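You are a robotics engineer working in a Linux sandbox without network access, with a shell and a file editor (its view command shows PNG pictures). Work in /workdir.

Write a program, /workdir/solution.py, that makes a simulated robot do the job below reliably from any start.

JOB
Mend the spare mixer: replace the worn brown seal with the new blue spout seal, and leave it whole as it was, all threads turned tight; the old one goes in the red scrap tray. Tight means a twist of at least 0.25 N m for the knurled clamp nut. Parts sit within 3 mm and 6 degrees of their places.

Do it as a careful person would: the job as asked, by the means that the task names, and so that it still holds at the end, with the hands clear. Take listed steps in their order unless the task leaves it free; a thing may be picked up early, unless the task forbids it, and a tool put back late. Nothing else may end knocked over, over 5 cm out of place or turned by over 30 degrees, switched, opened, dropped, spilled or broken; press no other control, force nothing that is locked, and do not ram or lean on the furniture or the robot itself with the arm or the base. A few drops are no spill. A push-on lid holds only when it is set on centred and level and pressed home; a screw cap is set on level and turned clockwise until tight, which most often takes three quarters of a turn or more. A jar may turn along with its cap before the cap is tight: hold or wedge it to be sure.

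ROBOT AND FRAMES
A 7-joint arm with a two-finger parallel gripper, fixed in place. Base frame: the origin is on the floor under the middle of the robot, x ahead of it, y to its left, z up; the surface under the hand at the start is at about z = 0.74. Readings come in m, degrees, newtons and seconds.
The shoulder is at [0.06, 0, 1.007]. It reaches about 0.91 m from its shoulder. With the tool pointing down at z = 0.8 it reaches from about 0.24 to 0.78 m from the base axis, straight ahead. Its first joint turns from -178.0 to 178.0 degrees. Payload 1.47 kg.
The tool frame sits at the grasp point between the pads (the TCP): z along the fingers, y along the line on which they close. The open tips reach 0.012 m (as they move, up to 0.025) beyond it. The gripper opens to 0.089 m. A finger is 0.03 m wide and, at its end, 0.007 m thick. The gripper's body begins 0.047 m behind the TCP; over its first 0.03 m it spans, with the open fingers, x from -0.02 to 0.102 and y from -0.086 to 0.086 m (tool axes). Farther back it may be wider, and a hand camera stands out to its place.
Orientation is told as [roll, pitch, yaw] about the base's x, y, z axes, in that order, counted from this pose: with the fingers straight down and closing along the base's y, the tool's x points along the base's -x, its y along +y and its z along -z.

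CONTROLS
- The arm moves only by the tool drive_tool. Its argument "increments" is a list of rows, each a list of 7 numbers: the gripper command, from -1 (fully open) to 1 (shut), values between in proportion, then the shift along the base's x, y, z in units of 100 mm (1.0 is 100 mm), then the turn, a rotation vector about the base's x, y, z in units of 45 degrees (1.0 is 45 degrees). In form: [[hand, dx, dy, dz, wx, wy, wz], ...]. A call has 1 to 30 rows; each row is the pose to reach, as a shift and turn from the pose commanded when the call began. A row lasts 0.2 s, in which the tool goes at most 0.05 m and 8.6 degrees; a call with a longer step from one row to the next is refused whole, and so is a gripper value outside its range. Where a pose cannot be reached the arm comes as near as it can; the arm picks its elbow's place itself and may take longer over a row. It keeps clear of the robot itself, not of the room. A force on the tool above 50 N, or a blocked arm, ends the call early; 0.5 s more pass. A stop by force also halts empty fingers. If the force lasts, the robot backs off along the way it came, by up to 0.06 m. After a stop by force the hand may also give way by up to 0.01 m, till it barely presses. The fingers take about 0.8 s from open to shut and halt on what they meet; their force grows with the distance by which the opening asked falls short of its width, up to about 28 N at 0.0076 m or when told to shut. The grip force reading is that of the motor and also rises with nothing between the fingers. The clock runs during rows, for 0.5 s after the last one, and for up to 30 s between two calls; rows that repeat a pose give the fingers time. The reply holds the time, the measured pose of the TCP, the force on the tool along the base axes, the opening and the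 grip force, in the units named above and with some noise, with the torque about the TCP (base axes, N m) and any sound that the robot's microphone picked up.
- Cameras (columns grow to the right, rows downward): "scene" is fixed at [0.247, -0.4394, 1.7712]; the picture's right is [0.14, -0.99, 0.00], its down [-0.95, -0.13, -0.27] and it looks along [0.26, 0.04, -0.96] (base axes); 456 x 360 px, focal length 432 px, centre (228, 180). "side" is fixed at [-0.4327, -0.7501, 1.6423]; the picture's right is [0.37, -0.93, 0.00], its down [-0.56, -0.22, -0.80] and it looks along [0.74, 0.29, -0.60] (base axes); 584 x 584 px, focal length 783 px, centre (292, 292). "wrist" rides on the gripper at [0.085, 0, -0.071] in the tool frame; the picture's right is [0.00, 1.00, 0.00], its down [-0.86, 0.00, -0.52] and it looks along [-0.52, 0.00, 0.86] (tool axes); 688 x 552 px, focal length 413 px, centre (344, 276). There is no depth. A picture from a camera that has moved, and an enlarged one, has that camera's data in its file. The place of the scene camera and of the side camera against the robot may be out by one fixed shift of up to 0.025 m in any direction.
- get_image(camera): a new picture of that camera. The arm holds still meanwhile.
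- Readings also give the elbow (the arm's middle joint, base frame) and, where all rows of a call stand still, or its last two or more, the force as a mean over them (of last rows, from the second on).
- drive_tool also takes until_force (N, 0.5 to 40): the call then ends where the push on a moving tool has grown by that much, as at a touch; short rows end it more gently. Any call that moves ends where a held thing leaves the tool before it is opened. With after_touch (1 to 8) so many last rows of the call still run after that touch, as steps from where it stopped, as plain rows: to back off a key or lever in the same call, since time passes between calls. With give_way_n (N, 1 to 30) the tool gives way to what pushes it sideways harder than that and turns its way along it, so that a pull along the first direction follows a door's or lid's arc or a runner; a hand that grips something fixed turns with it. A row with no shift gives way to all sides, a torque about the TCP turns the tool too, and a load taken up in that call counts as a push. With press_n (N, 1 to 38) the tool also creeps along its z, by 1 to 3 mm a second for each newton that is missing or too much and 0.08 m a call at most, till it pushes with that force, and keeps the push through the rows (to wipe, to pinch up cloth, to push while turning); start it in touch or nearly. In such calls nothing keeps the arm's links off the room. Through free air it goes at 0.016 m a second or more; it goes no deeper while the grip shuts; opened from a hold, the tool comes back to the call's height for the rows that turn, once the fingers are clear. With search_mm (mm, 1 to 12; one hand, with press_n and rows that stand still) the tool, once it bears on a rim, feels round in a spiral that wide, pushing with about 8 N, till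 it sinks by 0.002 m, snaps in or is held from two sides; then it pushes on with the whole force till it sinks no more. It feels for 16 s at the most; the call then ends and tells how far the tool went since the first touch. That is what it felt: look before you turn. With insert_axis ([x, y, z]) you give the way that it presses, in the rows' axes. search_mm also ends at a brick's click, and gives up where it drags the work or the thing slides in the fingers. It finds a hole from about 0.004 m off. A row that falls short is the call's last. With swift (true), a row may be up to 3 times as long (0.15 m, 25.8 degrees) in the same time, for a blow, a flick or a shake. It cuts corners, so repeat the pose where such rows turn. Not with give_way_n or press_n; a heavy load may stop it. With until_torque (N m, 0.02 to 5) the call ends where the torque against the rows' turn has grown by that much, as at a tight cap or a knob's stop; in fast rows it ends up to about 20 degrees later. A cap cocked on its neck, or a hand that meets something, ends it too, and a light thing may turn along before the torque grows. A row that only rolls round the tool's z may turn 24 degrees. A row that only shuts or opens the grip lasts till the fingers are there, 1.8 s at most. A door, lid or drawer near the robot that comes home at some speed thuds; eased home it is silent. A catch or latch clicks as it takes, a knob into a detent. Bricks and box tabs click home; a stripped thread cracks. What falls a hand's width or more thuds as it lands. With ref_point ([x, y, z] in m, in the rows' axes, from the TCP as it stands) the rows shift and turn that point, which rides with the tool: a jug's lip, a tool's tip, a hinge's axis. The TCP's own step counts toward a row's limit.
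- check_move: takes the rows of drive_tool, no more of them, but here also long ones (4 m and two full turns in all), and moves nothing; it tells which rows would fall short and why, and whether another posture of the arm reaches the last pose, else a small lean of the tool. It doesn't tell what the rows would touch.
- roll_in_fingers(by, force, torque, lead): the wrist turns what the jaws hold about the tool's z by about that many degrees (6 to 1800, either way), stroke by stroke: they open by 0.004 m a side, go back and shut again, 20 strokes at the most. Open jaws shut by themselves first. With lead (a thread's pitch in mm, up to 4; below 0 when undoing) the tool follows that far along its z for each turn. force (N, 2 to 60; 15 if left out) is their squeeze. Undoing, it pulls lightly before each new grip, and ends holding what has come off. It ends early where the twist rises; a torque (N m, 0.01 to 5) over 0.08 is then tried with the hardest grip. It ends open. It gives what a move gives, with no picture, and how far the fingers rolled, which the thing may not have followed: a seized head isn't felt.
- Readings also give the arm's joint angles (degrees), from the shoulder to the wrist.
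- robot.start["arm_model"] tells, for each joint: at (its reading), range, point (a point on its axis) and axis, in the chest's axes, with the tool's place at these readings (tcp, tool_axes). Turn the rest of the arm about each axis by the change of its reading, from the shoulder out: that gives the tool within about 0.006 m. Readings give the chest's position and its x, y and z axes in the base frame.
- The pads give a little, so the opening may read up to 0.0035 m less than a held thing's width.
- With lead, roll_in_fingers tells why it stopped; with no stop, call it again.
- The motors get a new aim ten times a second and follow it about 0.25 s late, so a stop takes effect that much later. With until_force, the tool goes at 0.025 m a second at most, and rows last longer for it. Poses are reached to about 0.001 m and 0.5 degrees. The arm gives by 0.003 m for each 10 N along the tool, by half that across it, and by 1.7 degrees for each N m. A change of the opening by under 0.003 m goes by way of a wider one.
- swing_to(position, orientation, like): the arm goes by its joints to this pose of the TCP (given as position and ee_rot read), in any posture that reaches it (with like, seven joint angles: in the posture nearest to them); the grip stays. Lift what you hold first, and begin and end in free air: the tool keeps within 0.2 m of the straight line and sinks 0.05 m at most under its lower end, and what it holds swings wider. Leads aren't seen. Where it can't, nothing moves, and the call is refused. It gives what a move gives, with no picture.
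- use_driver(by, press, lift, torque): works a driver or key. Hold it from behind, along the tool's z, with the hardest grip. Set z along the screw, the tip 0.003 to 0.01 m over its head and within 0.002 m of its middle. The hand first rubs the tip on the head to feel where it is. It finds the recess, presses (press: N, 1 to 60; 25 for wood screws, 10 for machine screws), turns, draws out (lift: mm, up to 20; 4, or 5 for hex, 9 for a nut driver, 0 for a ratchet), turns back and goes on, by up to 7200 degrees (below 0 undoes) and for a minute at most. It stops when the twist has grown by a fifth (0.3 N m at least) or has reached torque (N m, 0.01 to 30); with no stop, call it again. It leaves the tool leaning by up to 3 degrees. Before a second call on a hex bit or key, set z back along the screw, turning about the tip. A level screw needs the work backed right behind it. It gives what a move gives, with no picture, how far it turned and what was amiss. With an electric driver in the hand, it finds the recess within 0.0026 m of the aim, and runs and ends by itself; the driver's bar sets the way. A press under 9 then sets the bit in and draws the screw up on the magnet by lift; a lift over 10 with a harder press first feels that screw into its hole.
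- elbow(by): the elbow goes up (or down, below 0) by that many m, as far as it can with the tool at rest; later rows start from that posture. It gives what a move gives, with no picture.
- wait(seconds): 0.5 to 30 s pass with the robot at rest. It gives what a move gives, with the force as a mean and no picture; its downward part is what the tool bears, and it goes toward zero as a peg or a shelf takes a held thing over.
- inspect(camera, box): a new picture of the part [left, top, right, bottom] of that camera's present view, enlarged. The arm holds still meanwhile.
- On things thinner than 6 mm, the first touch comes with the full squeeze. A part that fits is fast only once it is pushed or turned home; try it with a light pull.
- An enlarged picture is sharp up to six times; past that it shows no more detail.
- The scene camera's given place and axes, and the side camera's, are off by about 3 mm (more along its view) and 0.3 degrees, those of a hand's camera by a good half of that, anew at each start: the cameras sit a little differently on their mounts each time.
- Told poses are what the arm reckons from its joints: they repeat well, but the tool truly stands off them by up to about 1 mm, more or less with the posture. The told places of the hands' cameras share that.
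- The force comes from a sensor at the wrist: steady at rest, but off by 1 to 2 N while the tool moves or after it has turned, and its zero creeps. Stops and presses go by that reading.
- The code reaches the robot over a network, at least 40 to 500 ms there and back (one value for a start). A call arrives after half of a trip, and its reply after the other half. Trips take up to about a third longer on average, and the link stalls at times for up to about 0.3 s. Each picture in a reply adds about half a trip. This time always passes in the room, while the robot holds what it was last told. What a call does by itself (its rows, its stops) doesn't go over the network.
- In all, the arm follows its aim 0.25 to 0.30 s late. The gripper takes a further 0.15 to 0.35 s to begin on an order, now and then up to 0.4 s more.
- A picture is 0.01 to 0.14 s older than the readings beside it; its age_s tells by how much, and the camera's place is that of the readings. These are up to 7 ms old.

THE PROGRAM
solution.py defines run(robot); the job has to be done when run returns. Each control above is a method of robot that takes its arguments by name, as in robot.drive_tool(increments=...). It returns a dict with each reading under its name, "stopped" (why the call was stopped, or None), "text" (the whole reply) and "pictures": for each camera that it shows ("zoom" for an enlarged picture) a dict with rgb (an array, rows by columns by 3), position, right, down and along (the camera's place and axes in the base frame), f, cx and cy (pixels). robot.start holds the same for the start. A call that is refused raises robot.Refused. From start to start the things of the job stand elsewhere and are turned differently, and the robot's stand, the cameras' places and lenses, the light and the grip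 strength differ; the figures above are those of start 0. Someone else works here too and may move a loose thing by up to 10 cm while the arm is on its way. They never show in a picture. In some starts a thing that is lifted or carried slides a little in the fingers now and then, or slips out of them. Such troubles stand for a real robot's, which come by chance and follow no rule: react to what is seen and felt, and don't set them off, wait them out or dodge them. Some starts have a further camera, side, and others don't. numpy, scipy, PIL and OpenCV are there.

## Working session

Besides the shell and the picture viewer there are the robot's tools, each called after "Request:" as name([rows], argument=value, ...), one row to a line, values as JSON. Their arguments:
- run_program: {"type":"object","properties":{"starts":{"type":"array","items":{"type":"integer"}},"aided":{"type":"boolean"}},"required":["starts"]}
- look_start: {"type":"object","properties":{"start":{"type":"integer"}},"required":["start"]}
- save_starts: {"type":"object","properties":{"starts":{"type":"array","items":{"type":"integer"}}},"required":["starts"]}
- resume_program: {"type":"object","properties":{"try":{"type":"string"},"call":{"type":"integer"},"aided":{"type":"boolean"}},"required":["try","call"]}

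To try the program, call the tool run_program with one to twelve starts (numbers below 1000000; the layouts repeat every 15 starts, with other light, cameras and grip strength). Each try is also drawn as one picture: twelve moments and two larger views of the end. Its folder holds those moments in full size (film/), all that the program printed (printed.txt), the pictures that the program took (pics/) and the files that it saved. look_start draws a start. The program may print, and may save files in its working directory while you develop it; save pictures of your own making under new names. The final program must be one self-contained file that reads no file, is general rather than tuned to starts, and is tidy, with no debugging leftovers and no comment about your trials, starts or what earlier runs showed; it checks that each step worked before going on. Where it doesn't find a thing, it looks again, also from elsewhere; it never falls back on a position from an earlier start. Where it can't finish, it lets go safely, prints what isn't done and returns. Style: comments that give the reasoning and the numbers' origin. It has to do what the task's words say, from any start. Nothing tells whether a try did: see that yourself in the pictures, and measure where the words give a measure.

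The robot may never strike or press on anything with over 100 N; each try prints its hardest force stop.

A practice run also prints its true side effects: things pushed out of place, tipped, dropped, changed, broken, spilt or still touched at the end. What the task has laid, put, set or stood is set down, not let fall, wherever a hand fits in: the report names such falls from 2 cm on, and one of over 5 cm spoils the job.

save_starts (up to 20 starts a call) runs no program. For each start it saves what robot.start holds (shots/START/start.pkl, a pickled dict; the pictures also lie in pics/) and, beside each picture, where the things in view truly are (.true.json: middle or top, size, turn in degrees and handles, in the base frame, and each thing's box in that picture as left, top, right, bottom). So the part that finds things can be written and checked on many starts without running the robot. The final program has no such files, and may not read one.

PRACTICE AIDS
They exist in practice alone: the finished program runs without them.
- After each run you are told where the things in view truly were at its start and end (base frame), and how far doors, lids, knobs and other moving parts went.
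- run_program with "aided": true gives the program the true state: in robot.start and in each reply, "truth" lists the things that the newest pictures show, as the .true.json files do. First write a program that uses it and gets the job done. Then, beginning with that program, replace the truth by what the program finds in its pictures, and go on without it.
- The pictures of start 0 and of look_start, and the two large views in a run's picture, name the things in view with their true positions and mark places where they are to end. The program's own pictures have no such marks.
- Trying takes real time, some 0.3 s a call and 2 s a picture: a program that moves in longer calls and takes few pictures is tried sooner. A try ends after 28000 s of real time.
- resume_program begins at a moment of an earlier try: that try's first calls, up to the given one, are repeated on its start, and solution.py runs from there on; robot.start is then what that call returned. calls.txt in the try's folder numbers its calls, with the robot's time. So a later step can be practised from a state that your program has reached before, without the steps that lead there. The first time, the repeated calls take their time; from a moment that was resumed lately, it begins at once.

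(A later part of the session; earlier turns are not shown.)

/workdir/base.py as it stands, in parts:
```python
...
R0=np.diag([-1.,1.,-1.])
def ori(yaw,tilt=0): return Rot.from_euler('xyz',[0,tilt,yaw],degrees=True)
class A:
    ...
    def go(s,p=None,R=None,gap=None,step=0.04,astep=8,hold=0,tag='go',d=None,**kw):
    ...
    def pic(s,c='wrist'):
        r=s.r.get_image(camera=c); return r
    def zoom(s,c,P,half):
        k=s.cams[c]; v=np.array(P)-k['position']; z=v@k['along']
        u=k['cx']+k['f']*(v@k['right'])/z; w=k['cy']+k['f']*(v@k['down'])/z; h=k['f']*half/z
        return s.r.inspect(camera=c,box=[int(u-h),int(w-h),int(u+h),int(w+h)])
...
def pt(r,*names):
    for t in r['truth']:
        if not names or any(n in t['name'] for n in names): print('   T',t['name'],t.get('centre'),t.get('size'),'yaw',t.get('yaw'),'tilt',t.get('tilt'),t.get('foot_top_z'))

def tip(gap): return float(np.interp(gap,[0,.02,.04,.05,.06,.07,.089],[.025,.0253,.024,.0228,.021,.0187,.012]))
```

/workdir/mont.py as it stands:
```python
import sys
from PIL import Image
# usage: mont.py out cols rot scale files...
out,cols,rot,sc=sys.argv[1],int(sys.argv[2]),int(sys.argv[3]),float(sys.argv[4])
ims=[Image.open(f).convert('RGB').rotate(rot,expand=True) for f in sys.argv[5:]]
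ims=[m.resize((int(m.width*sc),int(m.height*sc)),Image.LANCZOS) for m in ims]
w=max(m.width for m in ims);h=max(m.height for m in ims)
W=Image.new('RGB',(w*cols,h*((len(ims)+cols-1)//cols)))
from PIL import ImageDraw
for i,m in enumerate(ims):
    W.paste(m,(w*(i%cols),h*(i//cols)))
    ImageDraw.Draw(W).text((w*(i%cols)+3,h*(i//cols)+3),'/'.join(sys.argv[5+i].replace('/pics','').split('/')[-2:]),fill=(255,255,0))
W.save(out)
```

Request:
resume_program(try="006_start2", call=79, aided=true)

```text
start 2: the program ran to its end; ended at 343 s after 33 calls; force stops 0; side effects: none; picture: runs/007_start2/film.png
truly, at the start (base frame, m): blue spout seal middle [0.636, 0.338, 0.759], turned -121.0 degrees; swivel spout middle [0.67, 0.05, 0.847], turned 0.0 degrees; slide ring middle [0.67, 0.12, 0.86], turned 0.0 degrees; knurled clamp nut middle [0.67, 0.12, 0.874], turned 0.0 degrees; dome cover middle [0.67, 0.12, 0.88], turned 0.0 degrees; mixer handle middle [0.67, 0.087, 0.911], turned 0.0 degrees; worn brown seal middle [0.67, 0.12, 0.813], turned 0.0 degrees; mixer scrap top [0.765, -0.145, 0.744], turned -90.0 degrees
truly, at the end (base frame, m): blue spout seal middle [0.636, 0.338, 0.759], turned -121.0 degrees; swivel spout middle [0.338, 0.132, 0.753], turned -130.0 degrees; slide ring middle [0.499, 0.25, 0.742], turned 1.0 degrees; mixer cartridge middle [0.67, 0.12, 0.876], turned 0.0 degrees; knurled clamp nut middle [0.5, 0.15, 0.751], turned 171.0 degrees; dome cover middle [0.499, 0.049, 0.752], turned -1.0 degrees; mixer handle middle [0.5, -0.082, 0.757], turned 0.0 degrees; worn brown seal middle [0.67, 0.121, 0.813], turned 0.0 degrees; mixer scrap top [0.765, -0.145, 0.744], turned -90.0 degrees; mixer parts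 board middle [0.731, 0.337, 0.762], turned -121.0 degrees
7 27.3  ['stopped in row 8: touch']
   T slide ring [0.499, 0.25, 0.742] [0.049, 0.049, 0.005] yaw 1.0 tilt 0 [0.74, 0.745]
go t 309.4 p [0.6702, 0.1188, 0.8697] [0.3, -0.1, -89.9] F [0.1, 0.0, 0.2] M [0.0, 0.03, -0.01] gap 0.0648 0.0  
palm t 311.6 p [0.6703, 0.1198, 0.8624] [0.1, 0.0, -89.9] F [-0.3, 0.1, 0.5] M [-0.02, -0.03, 0.0] gap 0.0648 0.1  ['stopped in row 7: touch']
go t 312.6 p [0.6701, 0.12, 0.8656] [0.2, 0.0, -89.9] F [0.0, 0.0, -0.2] M [0.0, 0.0, 0.0] gap 0.0648 0.0  
grip t 314.9 p [0.6704, 0.1199, 0.8657] [0.3, 0.0, -90.0] F [2.8, 0.4, -0.2] M [-0.01, -0.03, -0.04] gap 0.0487 27.7  ['mean force: [1.66, 0.22, -0.22]']
   T swivel spout [0.67, 0.05, 0.846] [0.049, 0.189, 0.064] yaw 0.0 tilt 2 [0.811, 0.882]
   T worn brown seal [0.67, 0.12, 0.813] [0.05, 0.05, 0.006] yaw 0.0 tilt 0 [0.81, 0.816]
pull t 317.5 p [0.6704, 0.1196, 0.8745] [0.2, 0.0, -89.9] F [2.0, 0.1, -6.0] M [0.02, -0.02, -0.01] gap 0.0487 27.3  
pull t 319.8 p [0.6705, 0.1195, 0.8885] [0.0, 0.1, -90.0] F [1.0, -0.1, -3.1] M [0.04, -0.07, 0.0] gap 0.0487 27.6  
pull t 322.1 p [0.6704, 0.1186, 0.9005] [0.0, 0.2, -90.0] F [0.7, -1.5, -1.8] M [0.04, -0.02, 0.0] gap 0.0487 27.4  
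pull t 324.3 p [0.6704, 0.1164, 0.9107] [0.0, 0.0, -90.1] F [1.0, -4.2, -3.0] M [0.05, -0.09, 0.01] gap 0.0487 27.4  
pull t 326.5 p [0.6703, 0.1148, 0.922] [-0.1, -0.2, -90.2] F [1.3, -5.2, -4.1] M [-0.09, -0.04, 0.01] gap 0.0487 27.7  
   T swivel spout [0.669, 0.046, 0.891] [0.049, 0.189, 0.064] yaw 0.0 tilt 12 [0.84, 0.941]
   T worn brown seal [0.67, 0.121, 0.813] [0.05, 0.05, 0.006] yaw 0.0 tilt 0 [0.81, 0.816]
go t 329.8 p [0.6699, 0.1241, 0.9732] [0.2, 0.2, -89.9] F [0.7, -1.7, -0.2] M [-0.05, -0.06, 0.0] gap 0.0487 28.1  
   T swivel spout [0.669, 0.087, 0.892] [0.049, 0.189, 0.064] yaw 0.0 tilt 62 [0.794, 0.991]
   T worn brown seal [0.67, 0.121, 0.813] [0.05, 0.05, 0.006] yaw 0.0 tilt 0 [0.81, 0.816]
go t 335.2 p [0.4089, 0.1201, 0.8118] [-1.1, -0.5, -89.9] F [-3.5, -0.5, 3.1] M [-0.17, 0.54, -0.1] gap 0.048 26.2  
   T swivel spout [0.351, 0.1, 0.765] [0.049, 0.189, 0.064] yaw -30.0 tilt 66 [0.685, 0.846]
set t 337.2 p [0.4104, 0.1202, 0.8108] [-1.0, -0.2, -90.2] F [-0.8, -0.1, 0.8] M [-0.12, 0.17, -0.01] gap 0.048 26.2  ['stopped in row 4: touch']
open t 339.2 p [0.4102, 0.12, 0.8101] [0.1, -0.3, -90.2] F [-0.1, 0.2, -0.1] M [-0.04, -0.03, -0.01] gap 0.0648 0.0  ['mean force: [-0.26, 0.23, 0.57]']
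   T swivel spout [0.338, 0.132, 0.753] [0.049, 0.189, 0.064] yaw -130.0 tilt 90 [0.714, 0.792]
```

```bash
cd /workdir; d=$(ls -d runs/* | tail -1); head -5 $d/printed.txt; python3 mont.py pics/a.png 3 0 0.85 $d/pics/*zoom.png $(ls $d/pics/*wrist.png | tail -n 7 | sed -n '1p;2p;5p;7p')
```

```text
set t 299.9 p [0.4997, 0.2506, 0.7641] [-0.1, 0.0, -89.9] F [-0.1, -0.2, 0.4] M [0.03, -0.01, -0.01] gap 0.0487 27.3  ['stopped in row 8: touch']
   T slide ring [0.499, 0.25, 0.742] [0.049, 0.049, 0.005] yaw 1.0 tilt 0 [0.74, 0.745]
go t 309.4 p [0.6702, 0.1188, 0.8697] [0.3, -0.1, -89.9] F [0.1, 0.0, 0.2] M [0.0, 0.03, -0.01] gap 0.0648 0.0  
palm t 311.6 p [0.6703, 0.1198, 0.8624] [0.1, 0.0, -89.9] F [-0.3, 0.1, 0.5] M [-0.02, -0.03, 0.0] gap 0.0648 0.1  ['stopped in row 7: touch']
go t 312.6 p [0.6701, 0.12, 0.8656] [0.2, 0.0, -89.9] F [0.0, 0.0, -0.2] M [0.0, 0.0, 0.0] gap 0.0648 0.0  
```

View /workdir/pics/a.png

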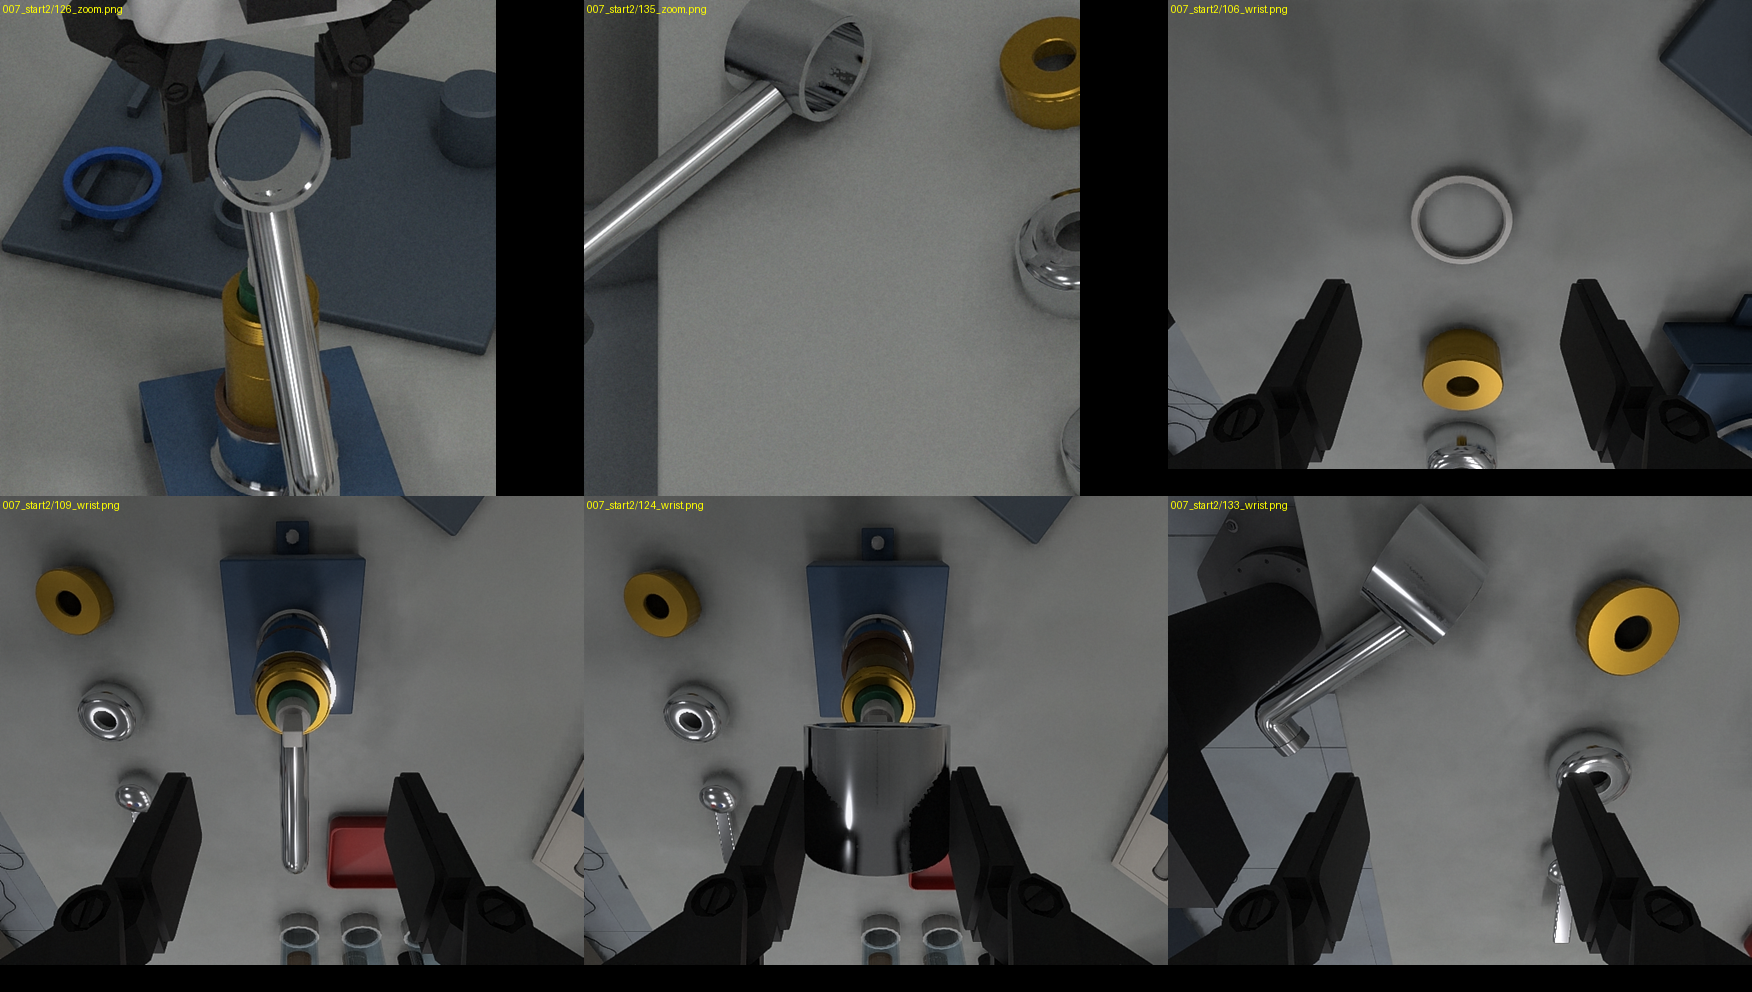

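```bash
cd /workdir; cat > u.py <<'E'
import json,numpy as np,cv2
from PIL import Image
def load(p):
    c=json.load(open(p.replace('.png','.json'))); c={k:(np.array(v,float) if isinstance(v,list) else v) for k,v in c.items()}
    c['rgb']=np.array(Image.open(p).convert('RGB')); return c
def proj(c,P):
    v=np.asarray(P)-c['position']; z=v@c['along']
    return np.stack([c['cx']+c['f']*(v@c['right'])/z,c['cy']+c['f']*(v@c['down'])/z],-1)
def rect(c,o,ex,ey,xr,yr,res,grid=0.01,gain=1.5):
    xs=np.arange(xr[0],xr[1],res); ys=np.arange(yr[1],yr[0],-res)
    X,Y=np.meshgrid(xs,ys); P=np.array(o)+X[...,None]*np.array(ex)+Y[...,None]*np.array(ey)
    uv=(proj(c,P)-0.5).astype(np.float32)
    im=cv2.remap(c['rgb'],uv[...,0],uv[...,1],cv2.INTER_CUBIC)
    im=np.clip(im*gain,0,255).astype(np.uint8)
    if grid:
        ov=im.copy()
        for x in np.arange(np.ceil(xr[0]/grid)*grid,xr[1],grid):
            i=int(round((x-xr[0])/res)); cv2.line(ov,(i,0),(i,len(ys)),(0,255,0),1); cv2.putText(im,'%d'%round(x*1000),(i+1,10),0,0.35,(255,255,0))
        for y in np.arange(np.ceil(yr[0]/grid)*grid,yr[1],grid):
            i=int(round((yr[1]-y)/res)); cv2.line(ov,(0,i),(len(xs),i),(0,255,0),1); cv2.putText(im,'%d'%round(y*1000),(0,i-1),0,0.35,(255,255,0))
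        im=cv2.addWeighted(im,0.8,ov,0.2,0)
    return im
def save(n,im): Image.fromarray(im).save('pics/'+n)
E
python3 - <<'E'
from u import *
c=load('runs/002_start2/pics/009_wrist.png')
save('a.png',rect(c,[0.67,0.12,0],[0,-1,0],[0,0,1],(-0.08,0.18),(0.73,0.94),0.0002))
# all layouts in the mixer frame
ims=[]
for s in range(15):
    c=load(f'shots/{s}/pics/000_scene.png'); T={t['name']:t for t in json.load(open(f'shots/{s}/pics/000_scene.true.json'))['things']}
    m=T['dome cover']; y=np.radians(m['yaw']); o=[*m['centre'][:2],0.74]
    ims.append(rect(c,o,[np.sin(y),-np.cos(y),0],[np.cos(y),np.sin(y),0],(-0.5,0.5),(-0.45,0.4),0.003,0.1,1.2))
save('b.png',np.vstack([np.hstack(ims[i*5:i*5+5]) for i in range(3)]))
E
```

```text
(no output)
```

View /workdir/pics/a.png

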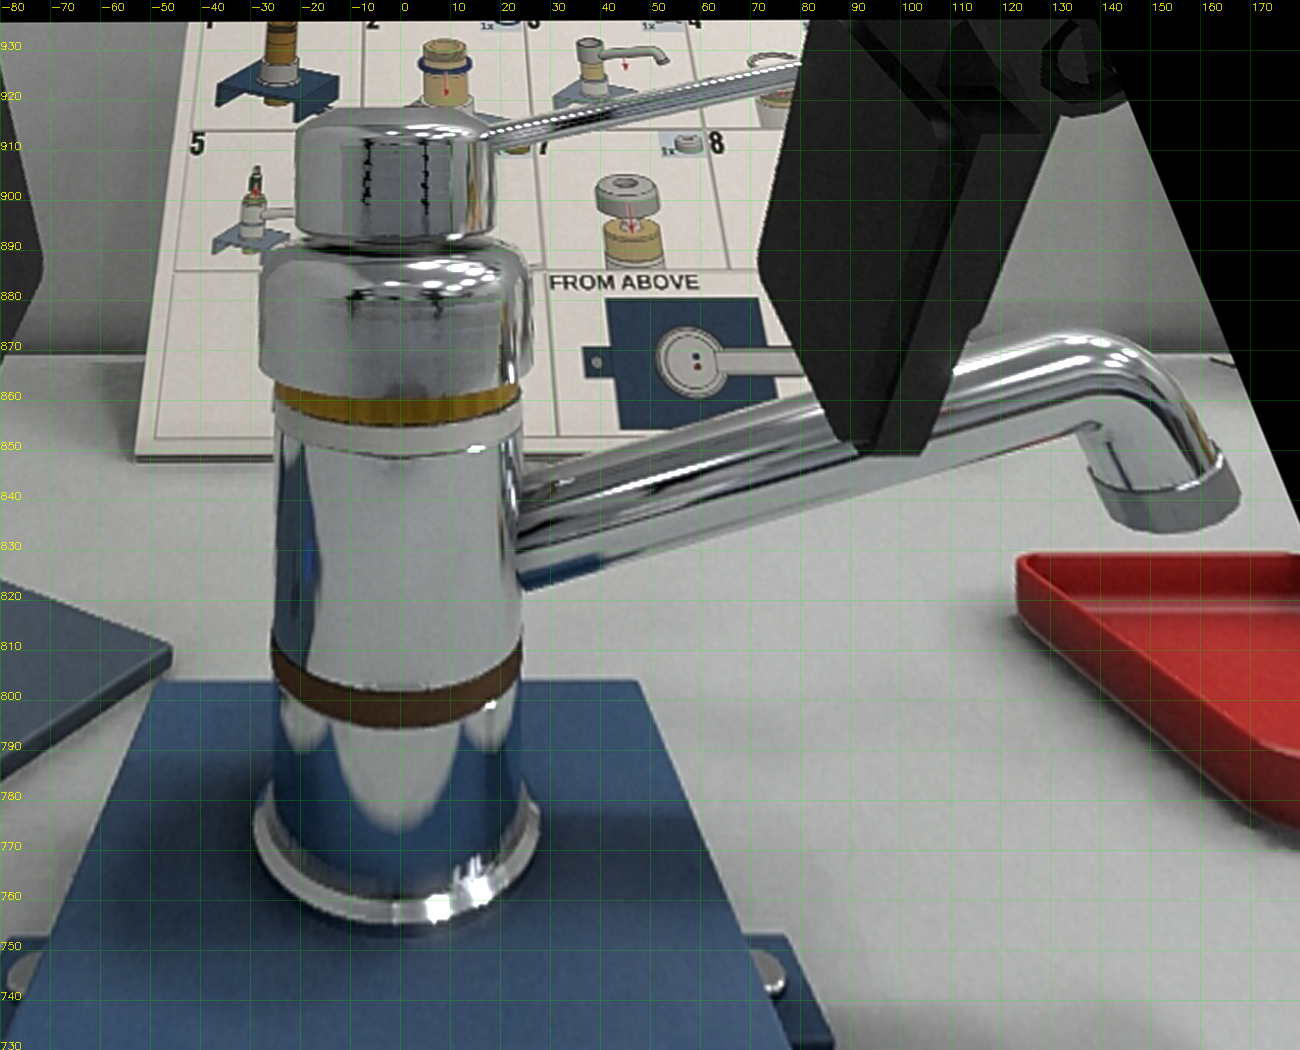

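View /workdir/pics/b.png

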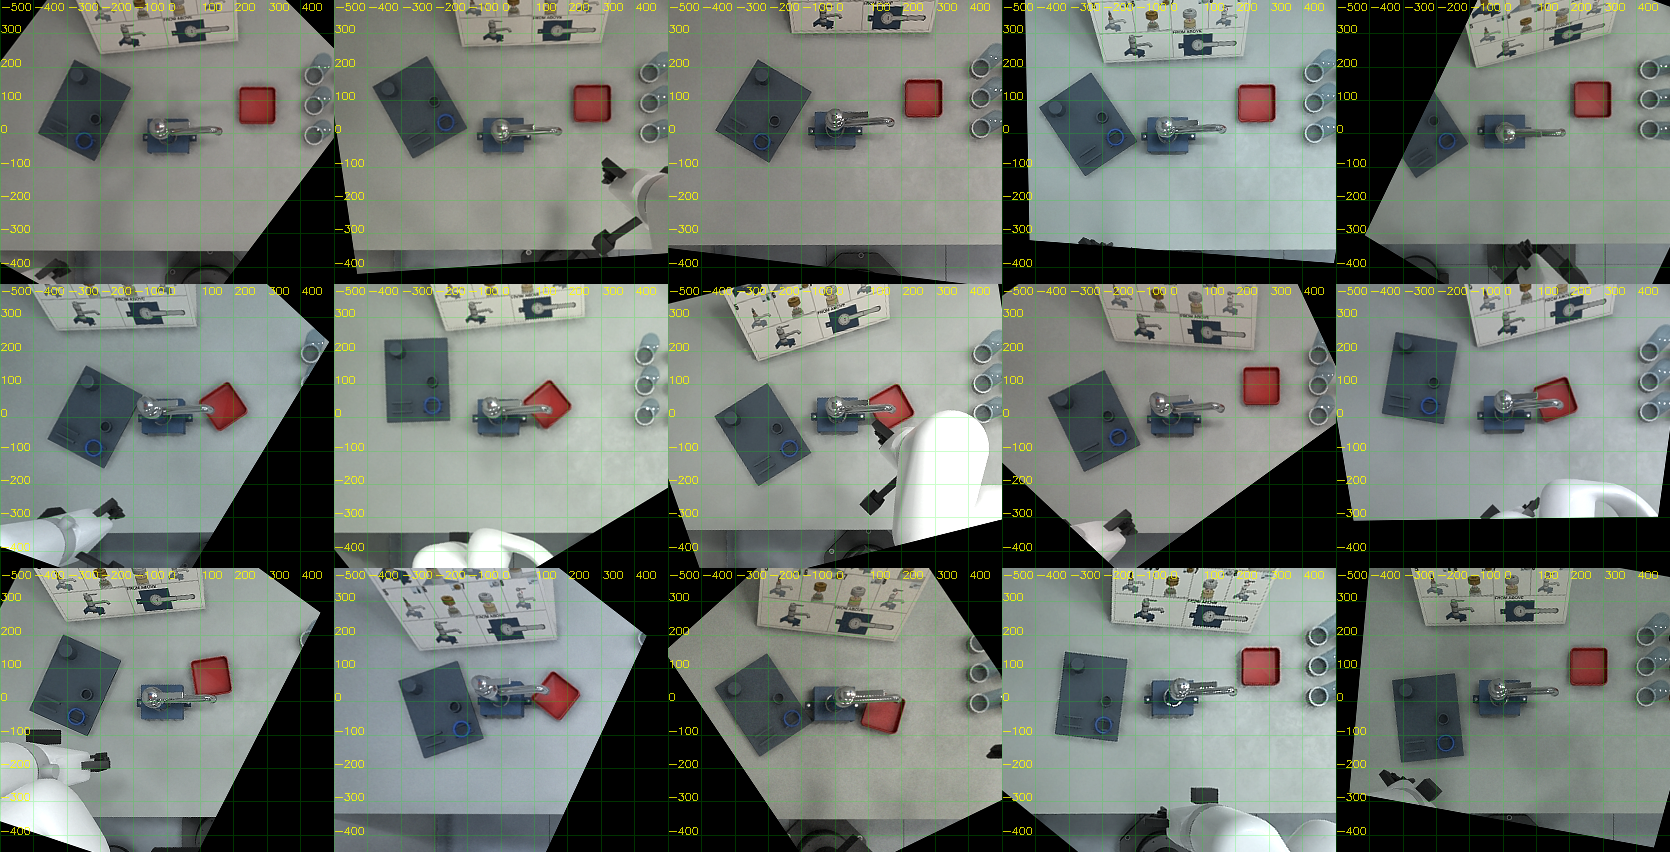

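```bash
cd /workdir; sed -n 86,92p runs/007_start2/calls.txt; cat base.py > solution.py; cat >> solution.py <<'E'
def run(robot):
    a=A(robot); M=np.array([0.67,0.12,0])
    Z=lambda z:np.array([0,0,z])
    G=M+[0,-0.048,0]
    a.go(G+Z(0.95),ori(-90),gap=0.04,tag='')
    a.pic()
    a.go(G+Z(0.855),ori(-90),step=0.02,hold=3)
    a.go(gap=0.0,hold=3,tag='grip')
    pt(a.pic(),'swivel','worn')
    for i in range(5): a.go(G+Z(0.855+0.012*(i+1)),ori(-90),step=0.002,tag='pull',until_force=20)
    r=a.go(G+Z(0.96),ori(-90),step=0.005,hold=4)
    pt(a.pic(),'swivel','worn')
    P=np.array([0.52,-0.2,0])
    a.go(P+Z(0.96),ori(-90),tag='')
    a.go(P+Z(0.79),ori(-90,11))
    pt(a.pic(),'swivel')
    a.go(d=Z(-0.04),step=0.001,until_force=3,tag='set')
    pt(a.pic(),'swivel')
    a.go(gap=0.04,hold=3,tag='open')
    pt(a.pic(),'swivel')
    a.go(d=Z(0.07),tag='')
    pt(a.pic(),'swivel')
    a.go([0.55,0.0,1.0],ori(-120,11),tag='')
    a.zoom('side',P+[0,-0.02,0.76],0.1)
    R=ori(190,45)
    def tcp(C,R): return C-R.apply(R0@np.array([-0.015,0,tip(0.05)]))
    a.go(tcp(M+Z(0.95),R),R,gap=0.062)
    pt(a.pic(),'worn')
    a.go(tcp(M+Z(0.85),R),R,step=0.02)
    a.go(tcp(M+Z(0.8105),R),R,step=0.004,until_force=5)
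    a.pic()
    a.zoom('side',M+Z(0.87),0.1)
    a.go(gap=0.044,hold=3,tag='grip')
    for i in range(3): a.go(tcp(M+Z(0.8105+0.005*(i+1)),R),R,step=0.002,tag='pull',until_force=20)
    a.go(tcp(M+Z(0.93),R),R,step=0.008)
    pt(a.pic(),'worn')
E
```

```text
86 305.7 s drive_tool
87 307.5 s drive_tool
88 307.8 s get_image
89 309.4 s drive_tool
90 311.6 s drive_tool
91 312.6 s drive_tool
92 314.9 s drive_tool
```

Request:
resume_program(try="007_start2", call=88, aided=true)

```text
start 2: the program crashed; ended at 347 s after 24 calls; force stops 0; side effects: none; picture: runs/008_start2/film.png
truly, at the start (base frame, m): blue spout seal middle [0.636, 0.338, 0.759], turned -121.0 degrees; swivel spout middle [0.67, 0.05, 0.847], turned 0.0 degrees; slide ring middle [0.67, 0.12, 0.86], turned 0.0 degrees; knurled clamp nut middle [0.67, 0.12, 0.874], turned 0.0 degrees; dome cover middle [0.67, 0.12, 0.88], turned 0.0 degrees; mixer handle middle [0.67, 0.087, 0.911], turned 0.0 degrees; worn brown seal middle [0.67, 0.12, 0.813], turned 0.0 degrees; mixer scrap top [0.765, -0.145, 0.744], turned -90.0 degrees
truly, at the end (base frame, m): blue spout seal middle [0.636, 0.338, 0.759], turned -121.0 degrees; swivel spout middle [0.52, -0.219, 0.764], turned 1.0 degrees; slide ring middle [0.499, 0.25, 0.742], turned 1.0 degrees; mixer cartridge middle [0.67, 0.12, 0.876], turned 1.0 degrees; knurled clamp nut middle [0.5, 0.15, 0.751], turned 171.0 degrees; dome cover middle [0.499, 0.049, 0.752], turned -1.0 degrees; mixer handle middle [0.498, -0.086, 0.751], turned 2.0 degrees; worn brown seal middle [0.67, 0.12, 0.813], turned 0.0 degrees; mixer scrap top [0.765, -0.145, 0.744], turned -90.0 degrees; red scrap tray middle [0.765, -0.145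, 0.751], turned -90.0 degrees; filter housing middle [0.675, -0.315, 0.805], turned -90.0 degrees; filter housing middle [0.765, -0.315, 0.805], turned -90.0 degrees
ull t 317.4 p [0.6703, 0.072, 0.8649] [0.1, 0.2, -90.1] F [0.9, 0.1, -3.1] M [0.04, 0.0, -0.04] gap 0.0209 28.0  
pull t 319.8 p [0.6701, 0.0719, 0.8795] [-0.3, -0.1, -90.3] F [3.1, 0.3, -3.2] M [0.04, -0.1, -0.14] gap 0.0209 27.6  
pull t 321.8 p [0.6699, 0.0719, 0.8909] [-0.2, 0.0, -89.7] F [1.7, 0.0, -3.1] M [0.05, -0.01, -0.07] gap 0.0209 28.0  
pull t 324.1 p [0.6698, 0.0722, 0.9034] [-0.1, 0.1, -89.8] F [0.0, 0.1, -2.3] M [0.06, 0.0, -0.01] gap 0.0209 28.2  
pull t 326.1 p [0.6696, 0.0714, 0.9152] [0.2, -0.2, -89.8] F [0.0, -0.1, -2.6] M [0.09, 0.01, 0.0] gap 0.0209 28.1  
go t 329.5 p [0.67, 0.0724, 0.9605] [0.2, 0.0, -90.4] F [0.2, 0.0, -2.5] M [0.07, 0.02, 0.0] gap 0.0209 28.4  ['mean force: [0.01, -0.12, -2.44]']
   T swivel spout [0.669, 0.05, 0.951] [0.049, 0.189, 0.064] yaw -1.0 tilt 1 [0.917, 0.985]
   T worn brown seal [0.67, 0.12, 0.813] [0.05, 0.05, 0.006] yaw 0.0 tilt 0 [0.81, 0.816]
go t 334.2 p [0.5203, -0.2009, 0.7911] [0.1, 11.0, -89.7] F [0.2, -0.1, -1.9] M [0.06, 0.02, 0.01] gap 0.0209 27.9  
   T swivel spout [0.519, -0.22, 0.777] [0.049, 0.189, 0.064] yaw 0.0 tilt 12 [0.726, 0.829]
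set t 338.4 p [0.52, -0.2008, 0.7798] [0.0, 10.7, -89.9] F [-0.4, 0.2, -2.5] M [0.04, -0.06, -0.01] gap 0.0209 27.9  ['stopped in row 14: touch']
   T swivel spout [0.519, -0.22, 0.767] [0.049, 0.189, 0.064] yaw 0.0 tilt 11 [0.717, 0.817]
open t 341.1 p [0.5202, -0.2007, 0.78] [0.1, 10.6, -89.9] F [-0.2, 0.2, -0.1] M [-0.04, -0.03, -0.01] gap 0.0403 0.1  ['mean force: [-0.23, 0.25, -0.69]']
   T swivel spout [0.52, -0.219, 0.764] [0.049, 0.189, 0.064] yaw 1.0 tilt 10 [0.716, 0.812]
   T swivel spout [0.52, -0.219, 0.764] [0.049, 0.189, 0.064] yaw 1.0 tilt 10 [0.716, 0.812]
Traceback (most recent call last):
  File "solution.py", line 78, in run
    a.zoom('side',P+[0,-0.02,0.76],0.1)
    ~~~~~~^^^^^^^^^^^^^^^^^^^^^^^^^^^^^
  File "solution.py", line 41, in zoom
    return s.r.inspect(camera=c,box=[int(u-h),int(w-h),int(u+h),int(w+h)])
           ~~~~~~~~~~~^^^^^^^^^^^^^^^^^^^^^^^^^^^^^^^^^^^^^^^^^^^^^^^^^^^^
Refused: 634 is not a number from 0 to 584
```

```bash
cd /workdir; d=$(ls -d runs/* | tail -1); head -16 $d/printed.txt; python3 mont.py pics/a.png 3 0 0.8 $d/pics/*zoom.png $(ls $d/pics/*wrist.png | tail -n 10 | sed -n '2p;3p;6p;7p;8p;9p;10p')
```

```text
go t 312.7 p [0.6704, 0.0718, 0.8556] [0.0, -0.1, -89.8] F [0.2, -0.2, 0.2] M [0.03, 0.02, 0.0] gap 0.0401 0.1  ['mean force: [0.26, -0.19, 0.03]']
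grip t 314.9 p [0.6706, 0.0722, 0.8559] [0.1, 0.2, -90.0] F [0.7, 0.1, 0.3] M [0.04, 0.01, -0.01] gap 0.0209 27.6  ['mean force: [0.45, -0.03, 0.21]']
   T swivel spout [0.67, 0.05, 0.846] [0.049, 0.189, 0.064] yaw 0.0 tilt 2 [0.811, 0.882]
   T worn brown seal [0.67, 0.12, 0.813] [0.05, 0.05, 0.006] yaw 0.0 tilt 0 [0.81, 0.816]
pull t 317.4 p [0.6703, 0.072, 0.8649] [0.1, 0.2, -90.1] F [0.9, 0.1, -3.1] M [0.04, 0.0, -0.04] gap 0.0209 28.0  
pull t 319.8 p [0.6701, 0.0719, 0.8795] [-0.3, -0.1, -90.3] F [3.1, 0.3, -3.2] M [0.04, -0.1, -0.14] gap 0.0209 27.6  
pull t 321.8 p [0.6699, 0.0719, 0.8909] [-0.2, 0.0, -89.7] F [1.7, 0.0, -3.1] M [0.05, -0.01, -0.07] gap 0.0209 28.0  
pull t 324.1 p [0.6698, 0.0722, 0.9034] [-0.1, 0.1, -89.8] F [0.0, 0.1, -2.3] M [0.06, 0.0, -0.01] gap 0.0209 28.2  
pull t 326.1 p [0.6696, 0.0714, 0.9152] [0.2, -0.2, -89.8] F [0.0, -0.1, -2.6] M [0.09, 0.01, 0.0] gap 0.0209 28.1  
go t 329.5 p [0.67, 0.0724, 0.9605] [0.2, 0.0, -90.4] F [0.2, 0.0, -2.5] M [0.07, 0.02, 0.0] gap 0.0209 28.4  ['mean force: [0.01, -0.12, -2.44]']
   T swivel spout [0.669, 0.05, 0.951] [0.049, 0.189, 0.064] yaw -1.0 tilt 1 [0.917, 0.985]
   T worn brown seal [0.67, 0.12, 0.813] [0.05, 0.05, 0.006] yaw 0.0 tilt 0 [0.81, 0.816]
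go t 334.2 p [0.5203, -0.2009, 0.7911] [0.1, 11.0, -89.7] F [0.2, -0.1, -1.9] M [0.06, 0.02, 0.01] gap 0.0209 27.9  
   T swivel spout [0.519, -0.22, 0.777] [0.049, 0.189, 0.064] yaw 0.0 tilt 12 [0.726, 0.829]
set t 338.4 p [0.52, -0.2008, 0.7798] [0.0, 10.7, -89.9] F [-0.4, 0.2, -2.5] M [0.04, -0.06, -0.01] gap 0.0209 27.9  ['stopped in row 14: touch']
   T swivel spout [0.519, -0.22, 0.767] [0.049, 0.189, 0.064] yaw 0.0 tilt 11 [0.717, 0.817]Traceback (most recent call last):
  File "/workdir/mont.py", line 5, in <module>
    ims=[Image.open(f).convert('RGB').rotate(rot,expand=True) for f in sys.argv[5:]]
         ~~~~~~~~~~^^^
    fp = builtins.open(filename, "rb")
FileNotFoundError: [Errno 2] No such file or directory: 'runs/008_start2/pics/*zoom.png'
```

View /workdir/pics/a.png

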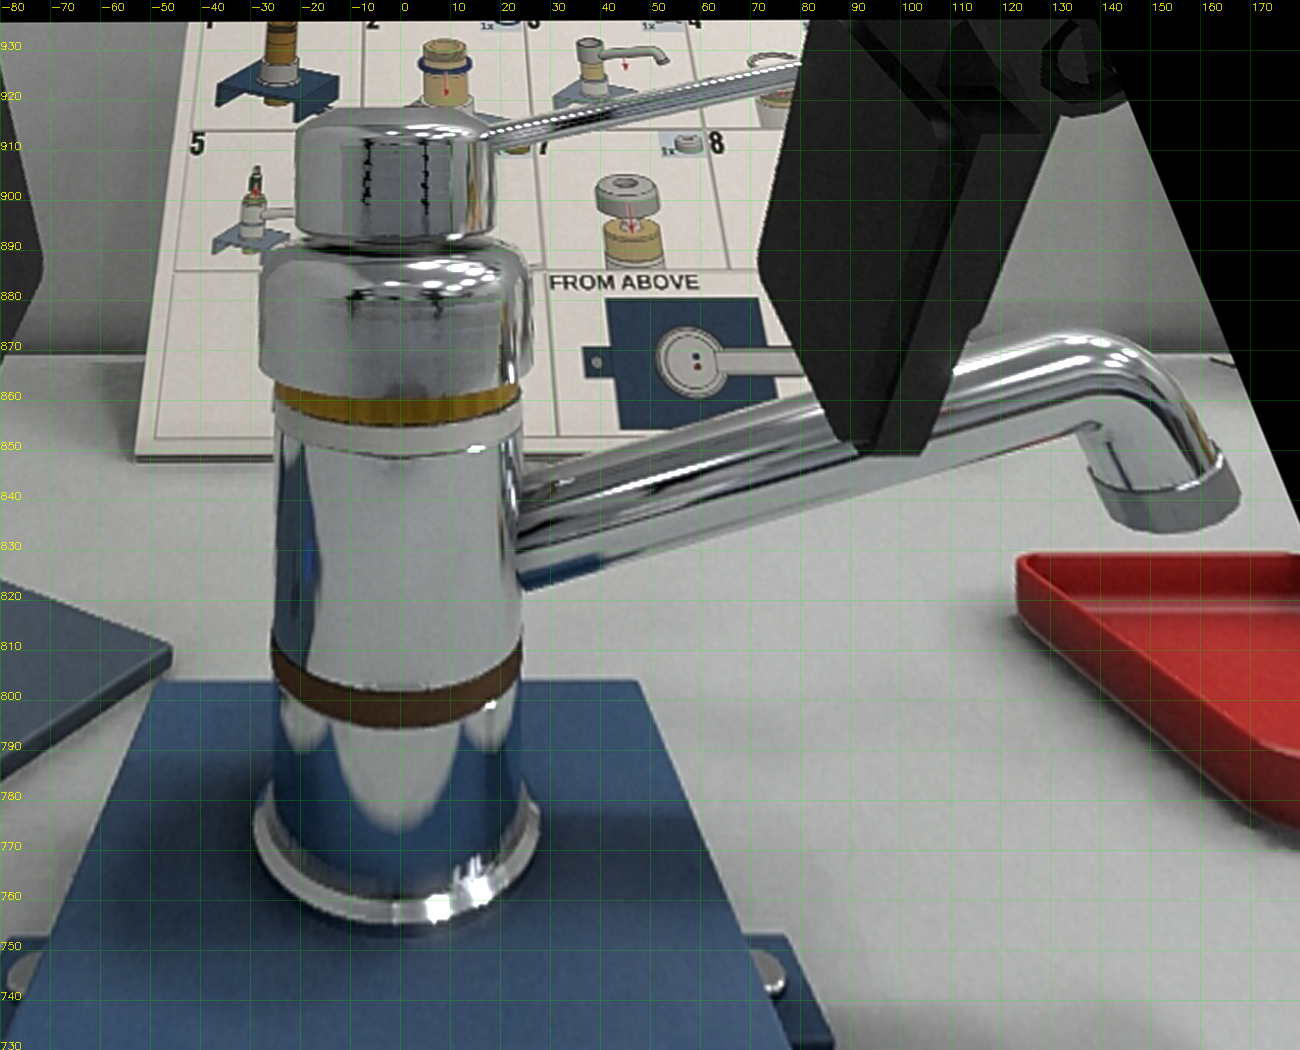

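```bash
cd /workdir; sed -i "s/P=np.array(\[0.52,-0.2,0\])/P=np.array([0.52,-0.25,0])/; /a.zoom('side',P+/d; s/tag='pull',until_force=20)\$/tag='',until_force=20)/" solution.py
```

```text
(no output)
```

Request:
resume_program(try="007_start2", call=88, aided=true)

```text
start 2: the program ran to its end; ended at 366 s after 35 calls; force stops 0; side effects: mixer old seal is still touched; picture: runs/009_start2/film.png
truly, at the start (base frame, m): blue spout seal middle [0.636, 0.338, 0.759], turned -121.0 degrees; swivel spout middle [0.67, 0.05, 0.847], turned 0.0 degrees; slide ring middle [0.67, 0.12, 0.86], turned 0.0 degrees; knurled clamp nut middle [0.67, 0.12, 0.874], turned 0.0 degrees; dome cover middle [0.67, 0.12, 0.88], turned 0.0 degrees; mixer handle middle [0.67, 0.087, 0.911], turned 0.0 degrees; worn brown seal middle [0.67, 0.12, 0.813], turned 0.0 degrees; mixer scrap top [0.765, -0.145, 0.744], turned -90.0 degrees
truly, at the end (base frame, m): blue spout seal middle [0.636, 0.338, 0.759], turned -121.0 degrees; swivel spout middle [0.519, -0.269, 0.764], turned 0.0 degrees; slide ring middle [0.499, 0.25, 0.742], turned 1.0 degrees; mixer cartridge middle [0.67, 0.12, 0.876], turned 1.0 degrees; knurled clamp nut middle [0.5, 0.15, 0.751], turned 171.0 degrees; dome cover middle [0.499, 0.049, 0.752], turned -1.0 degrees; mixer handle middle [0.5, -0.082, 0.757], turned 0.0 degrees; worn brown seal middle [0.673, 0.117, 0.936], turned -1.0 degrees; mixer scrap top [0.765, -0.145, 0.744], turned -90.0 degrees; mixer parts board middle [0.731, 0.337, 0.762], turned -121.0 degrees; red scrap tray middle [0.765, -0.145, 0.751], turned -90.0 degrees; mixer leaflet middle [1.063, 0.042, 0.873], turned -90.0 degrees
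go t 312.6 p [0.6697, 0.0722, 0.855] [-0.1, 0.3, -89.8] F [0.1, -0.3, 0.3] M [0.05, 0.01, -0.01] gap 0.0401 0.0  ['mean force: [0.29, -0.22, 0.09]']
grip t 314.9 p [0.6702, 0.0721, 0.8553] [0.0, 0.3, -90.0] F [2.9, -0.4, 0.4] M [0.03, -0.01, -0.09] gap 0.0209 27.7  ['mean force: [1.62, -0.28, 0.11]']
   T swivel spout [0.669, 0.05, 0.847] [0.049, 0.189, 0.064] yaw 0.0 tilt 2 [0.811, 0.882]
   T worn brown seal [0.67, 0.12, 0.813] [0.05, 0.05, 0.006] yaw 0.0 tilt 0 [0.81, 0.816]
go t 329.3 p [0.6701, 0.0721, 0.96] [-0.3, 0.0, -90.0] F [0.1, -0.2, -2.3] M [0.12, 0.01, 0.0] gap 0.0209 27.6  ['mean force: [0.02, -0.07, -2.32]']
   T swivel spout [0.669, 0.05, 0.951] [0.049, 0.189, 0.064] yaw 0.0 tilt 1 [0.917, 0.986]
   T worn brown seal [0.67, 0.12, 0.813] [0.05, 0.05, 0.006] yaw 0.0 tilt 0 [0.81, 0.816]
go t 334.3 p [0.5194, -0.2503, 0.7898] [0.1, 11.0, -90.2] F [0.2, -0.1, -2.3] M [0.08, 0.03, 0.01] gap 0.0209 27.9  
   T swivel spout [0.519, -0.27, 0.778] [0.049, 0.189, 0.064] yaw 0.0 tilt 13 [0.726, 0.83]
set t 338.6 p [0.5195, -0.2502, 0.779] [0.1, 10.8, -90.2] F [-0.2, 0.2, -2.5] M [0.05, -0.04, -0.01] gap 0.0209 27.8  ['stopped in row 15: touch']
   T swivel spout [0.519, -0.27, 0.767] [0.049, 0.189, 0.064] yaw 0.0 tilt 12 [0.717, 0.818]
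open t 341.2 p [0.5197, -0.2505, 0.7794] [0.2, 11.3, -90.2] F [-0.2, 0.2, -0.1] M [-0.03, -0.03, -0.01] gap 0.0403 0.1  ['mean force: [-0.14, 0.25, -0.66]']
   T swivel spout [0.519, -0.269, 0.764] [0.049, 0.189, 0.064] yaw 0.0 tilt 10 [0.717, 0.811]
   T swivel spout [0.519, -0.269, 0.764] [0.049, 0.189, 0.064] yaw 0.0 tilt 10 [0.717, 0.811]
go t 348.6 p [0.6656, 0.1184, 0.9776] [0.2, 45.3, -170.1] F [-0.1, -0.8, 0.0] M [0.06, -0.04, 0.04] gap 0.0624 0.0  
   T worn brown seal [0.67, 0.12, 0.813] [0.05, 0.05, 0.006] yaw 0.0 tilt 0 [0.81, 0.816]
go t 351.2 p [0.6639, 0.1203, 0.8758] [0.0, 45.2, -169.5] F [-0.2, -0.1, -0.4] M [0.02, -0.06, 0.0] gap 0.0624 0.0  
go t 354.0 p [0.6646, 0.1192, 0.8372] [-0.2, 44.8, -170.2] F [0.0, 0.4, -0.2] M [-0.04, -0.01, -0.03] gap 0.0624 0.2  
grip t 357.6 p [0.6642, 0.1193, 0.8376] [-0.5, 44.8, -170.2] F [0.4, 2.8, 0.4] M [0.03, 0.02, -0.01] gap 0.0487 18.3  ['mean force: [0.0, 1.63, 0.29]']
go t 365.7 p [0.6666, 0.1173, 0.9602] [0.1, 45.5, -170.0] F [0.0, 0.2, 0.0] M [-0.01, 0.0, -0.02] gap 0.0487 18.7  
   T worn brown seal [0.673, 0.117, 0.936] [0.05, 0.05, 0.006] yaw -1.0 tilt 1 [0.932, 0.939]
```

```bash
cd /workdir; d=$(ls -d runs/* | tail -1); tail -1 $d/calls.txt; python3 mont.py pics/a.png 3 0 0.8 $d/pics/*zoom.png $(ls $d/pics/*wrist.png | tail -n 10 | sed -n '3p;7p;8p;9p;10p')
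```

```text
123 366.0 s get_image
```

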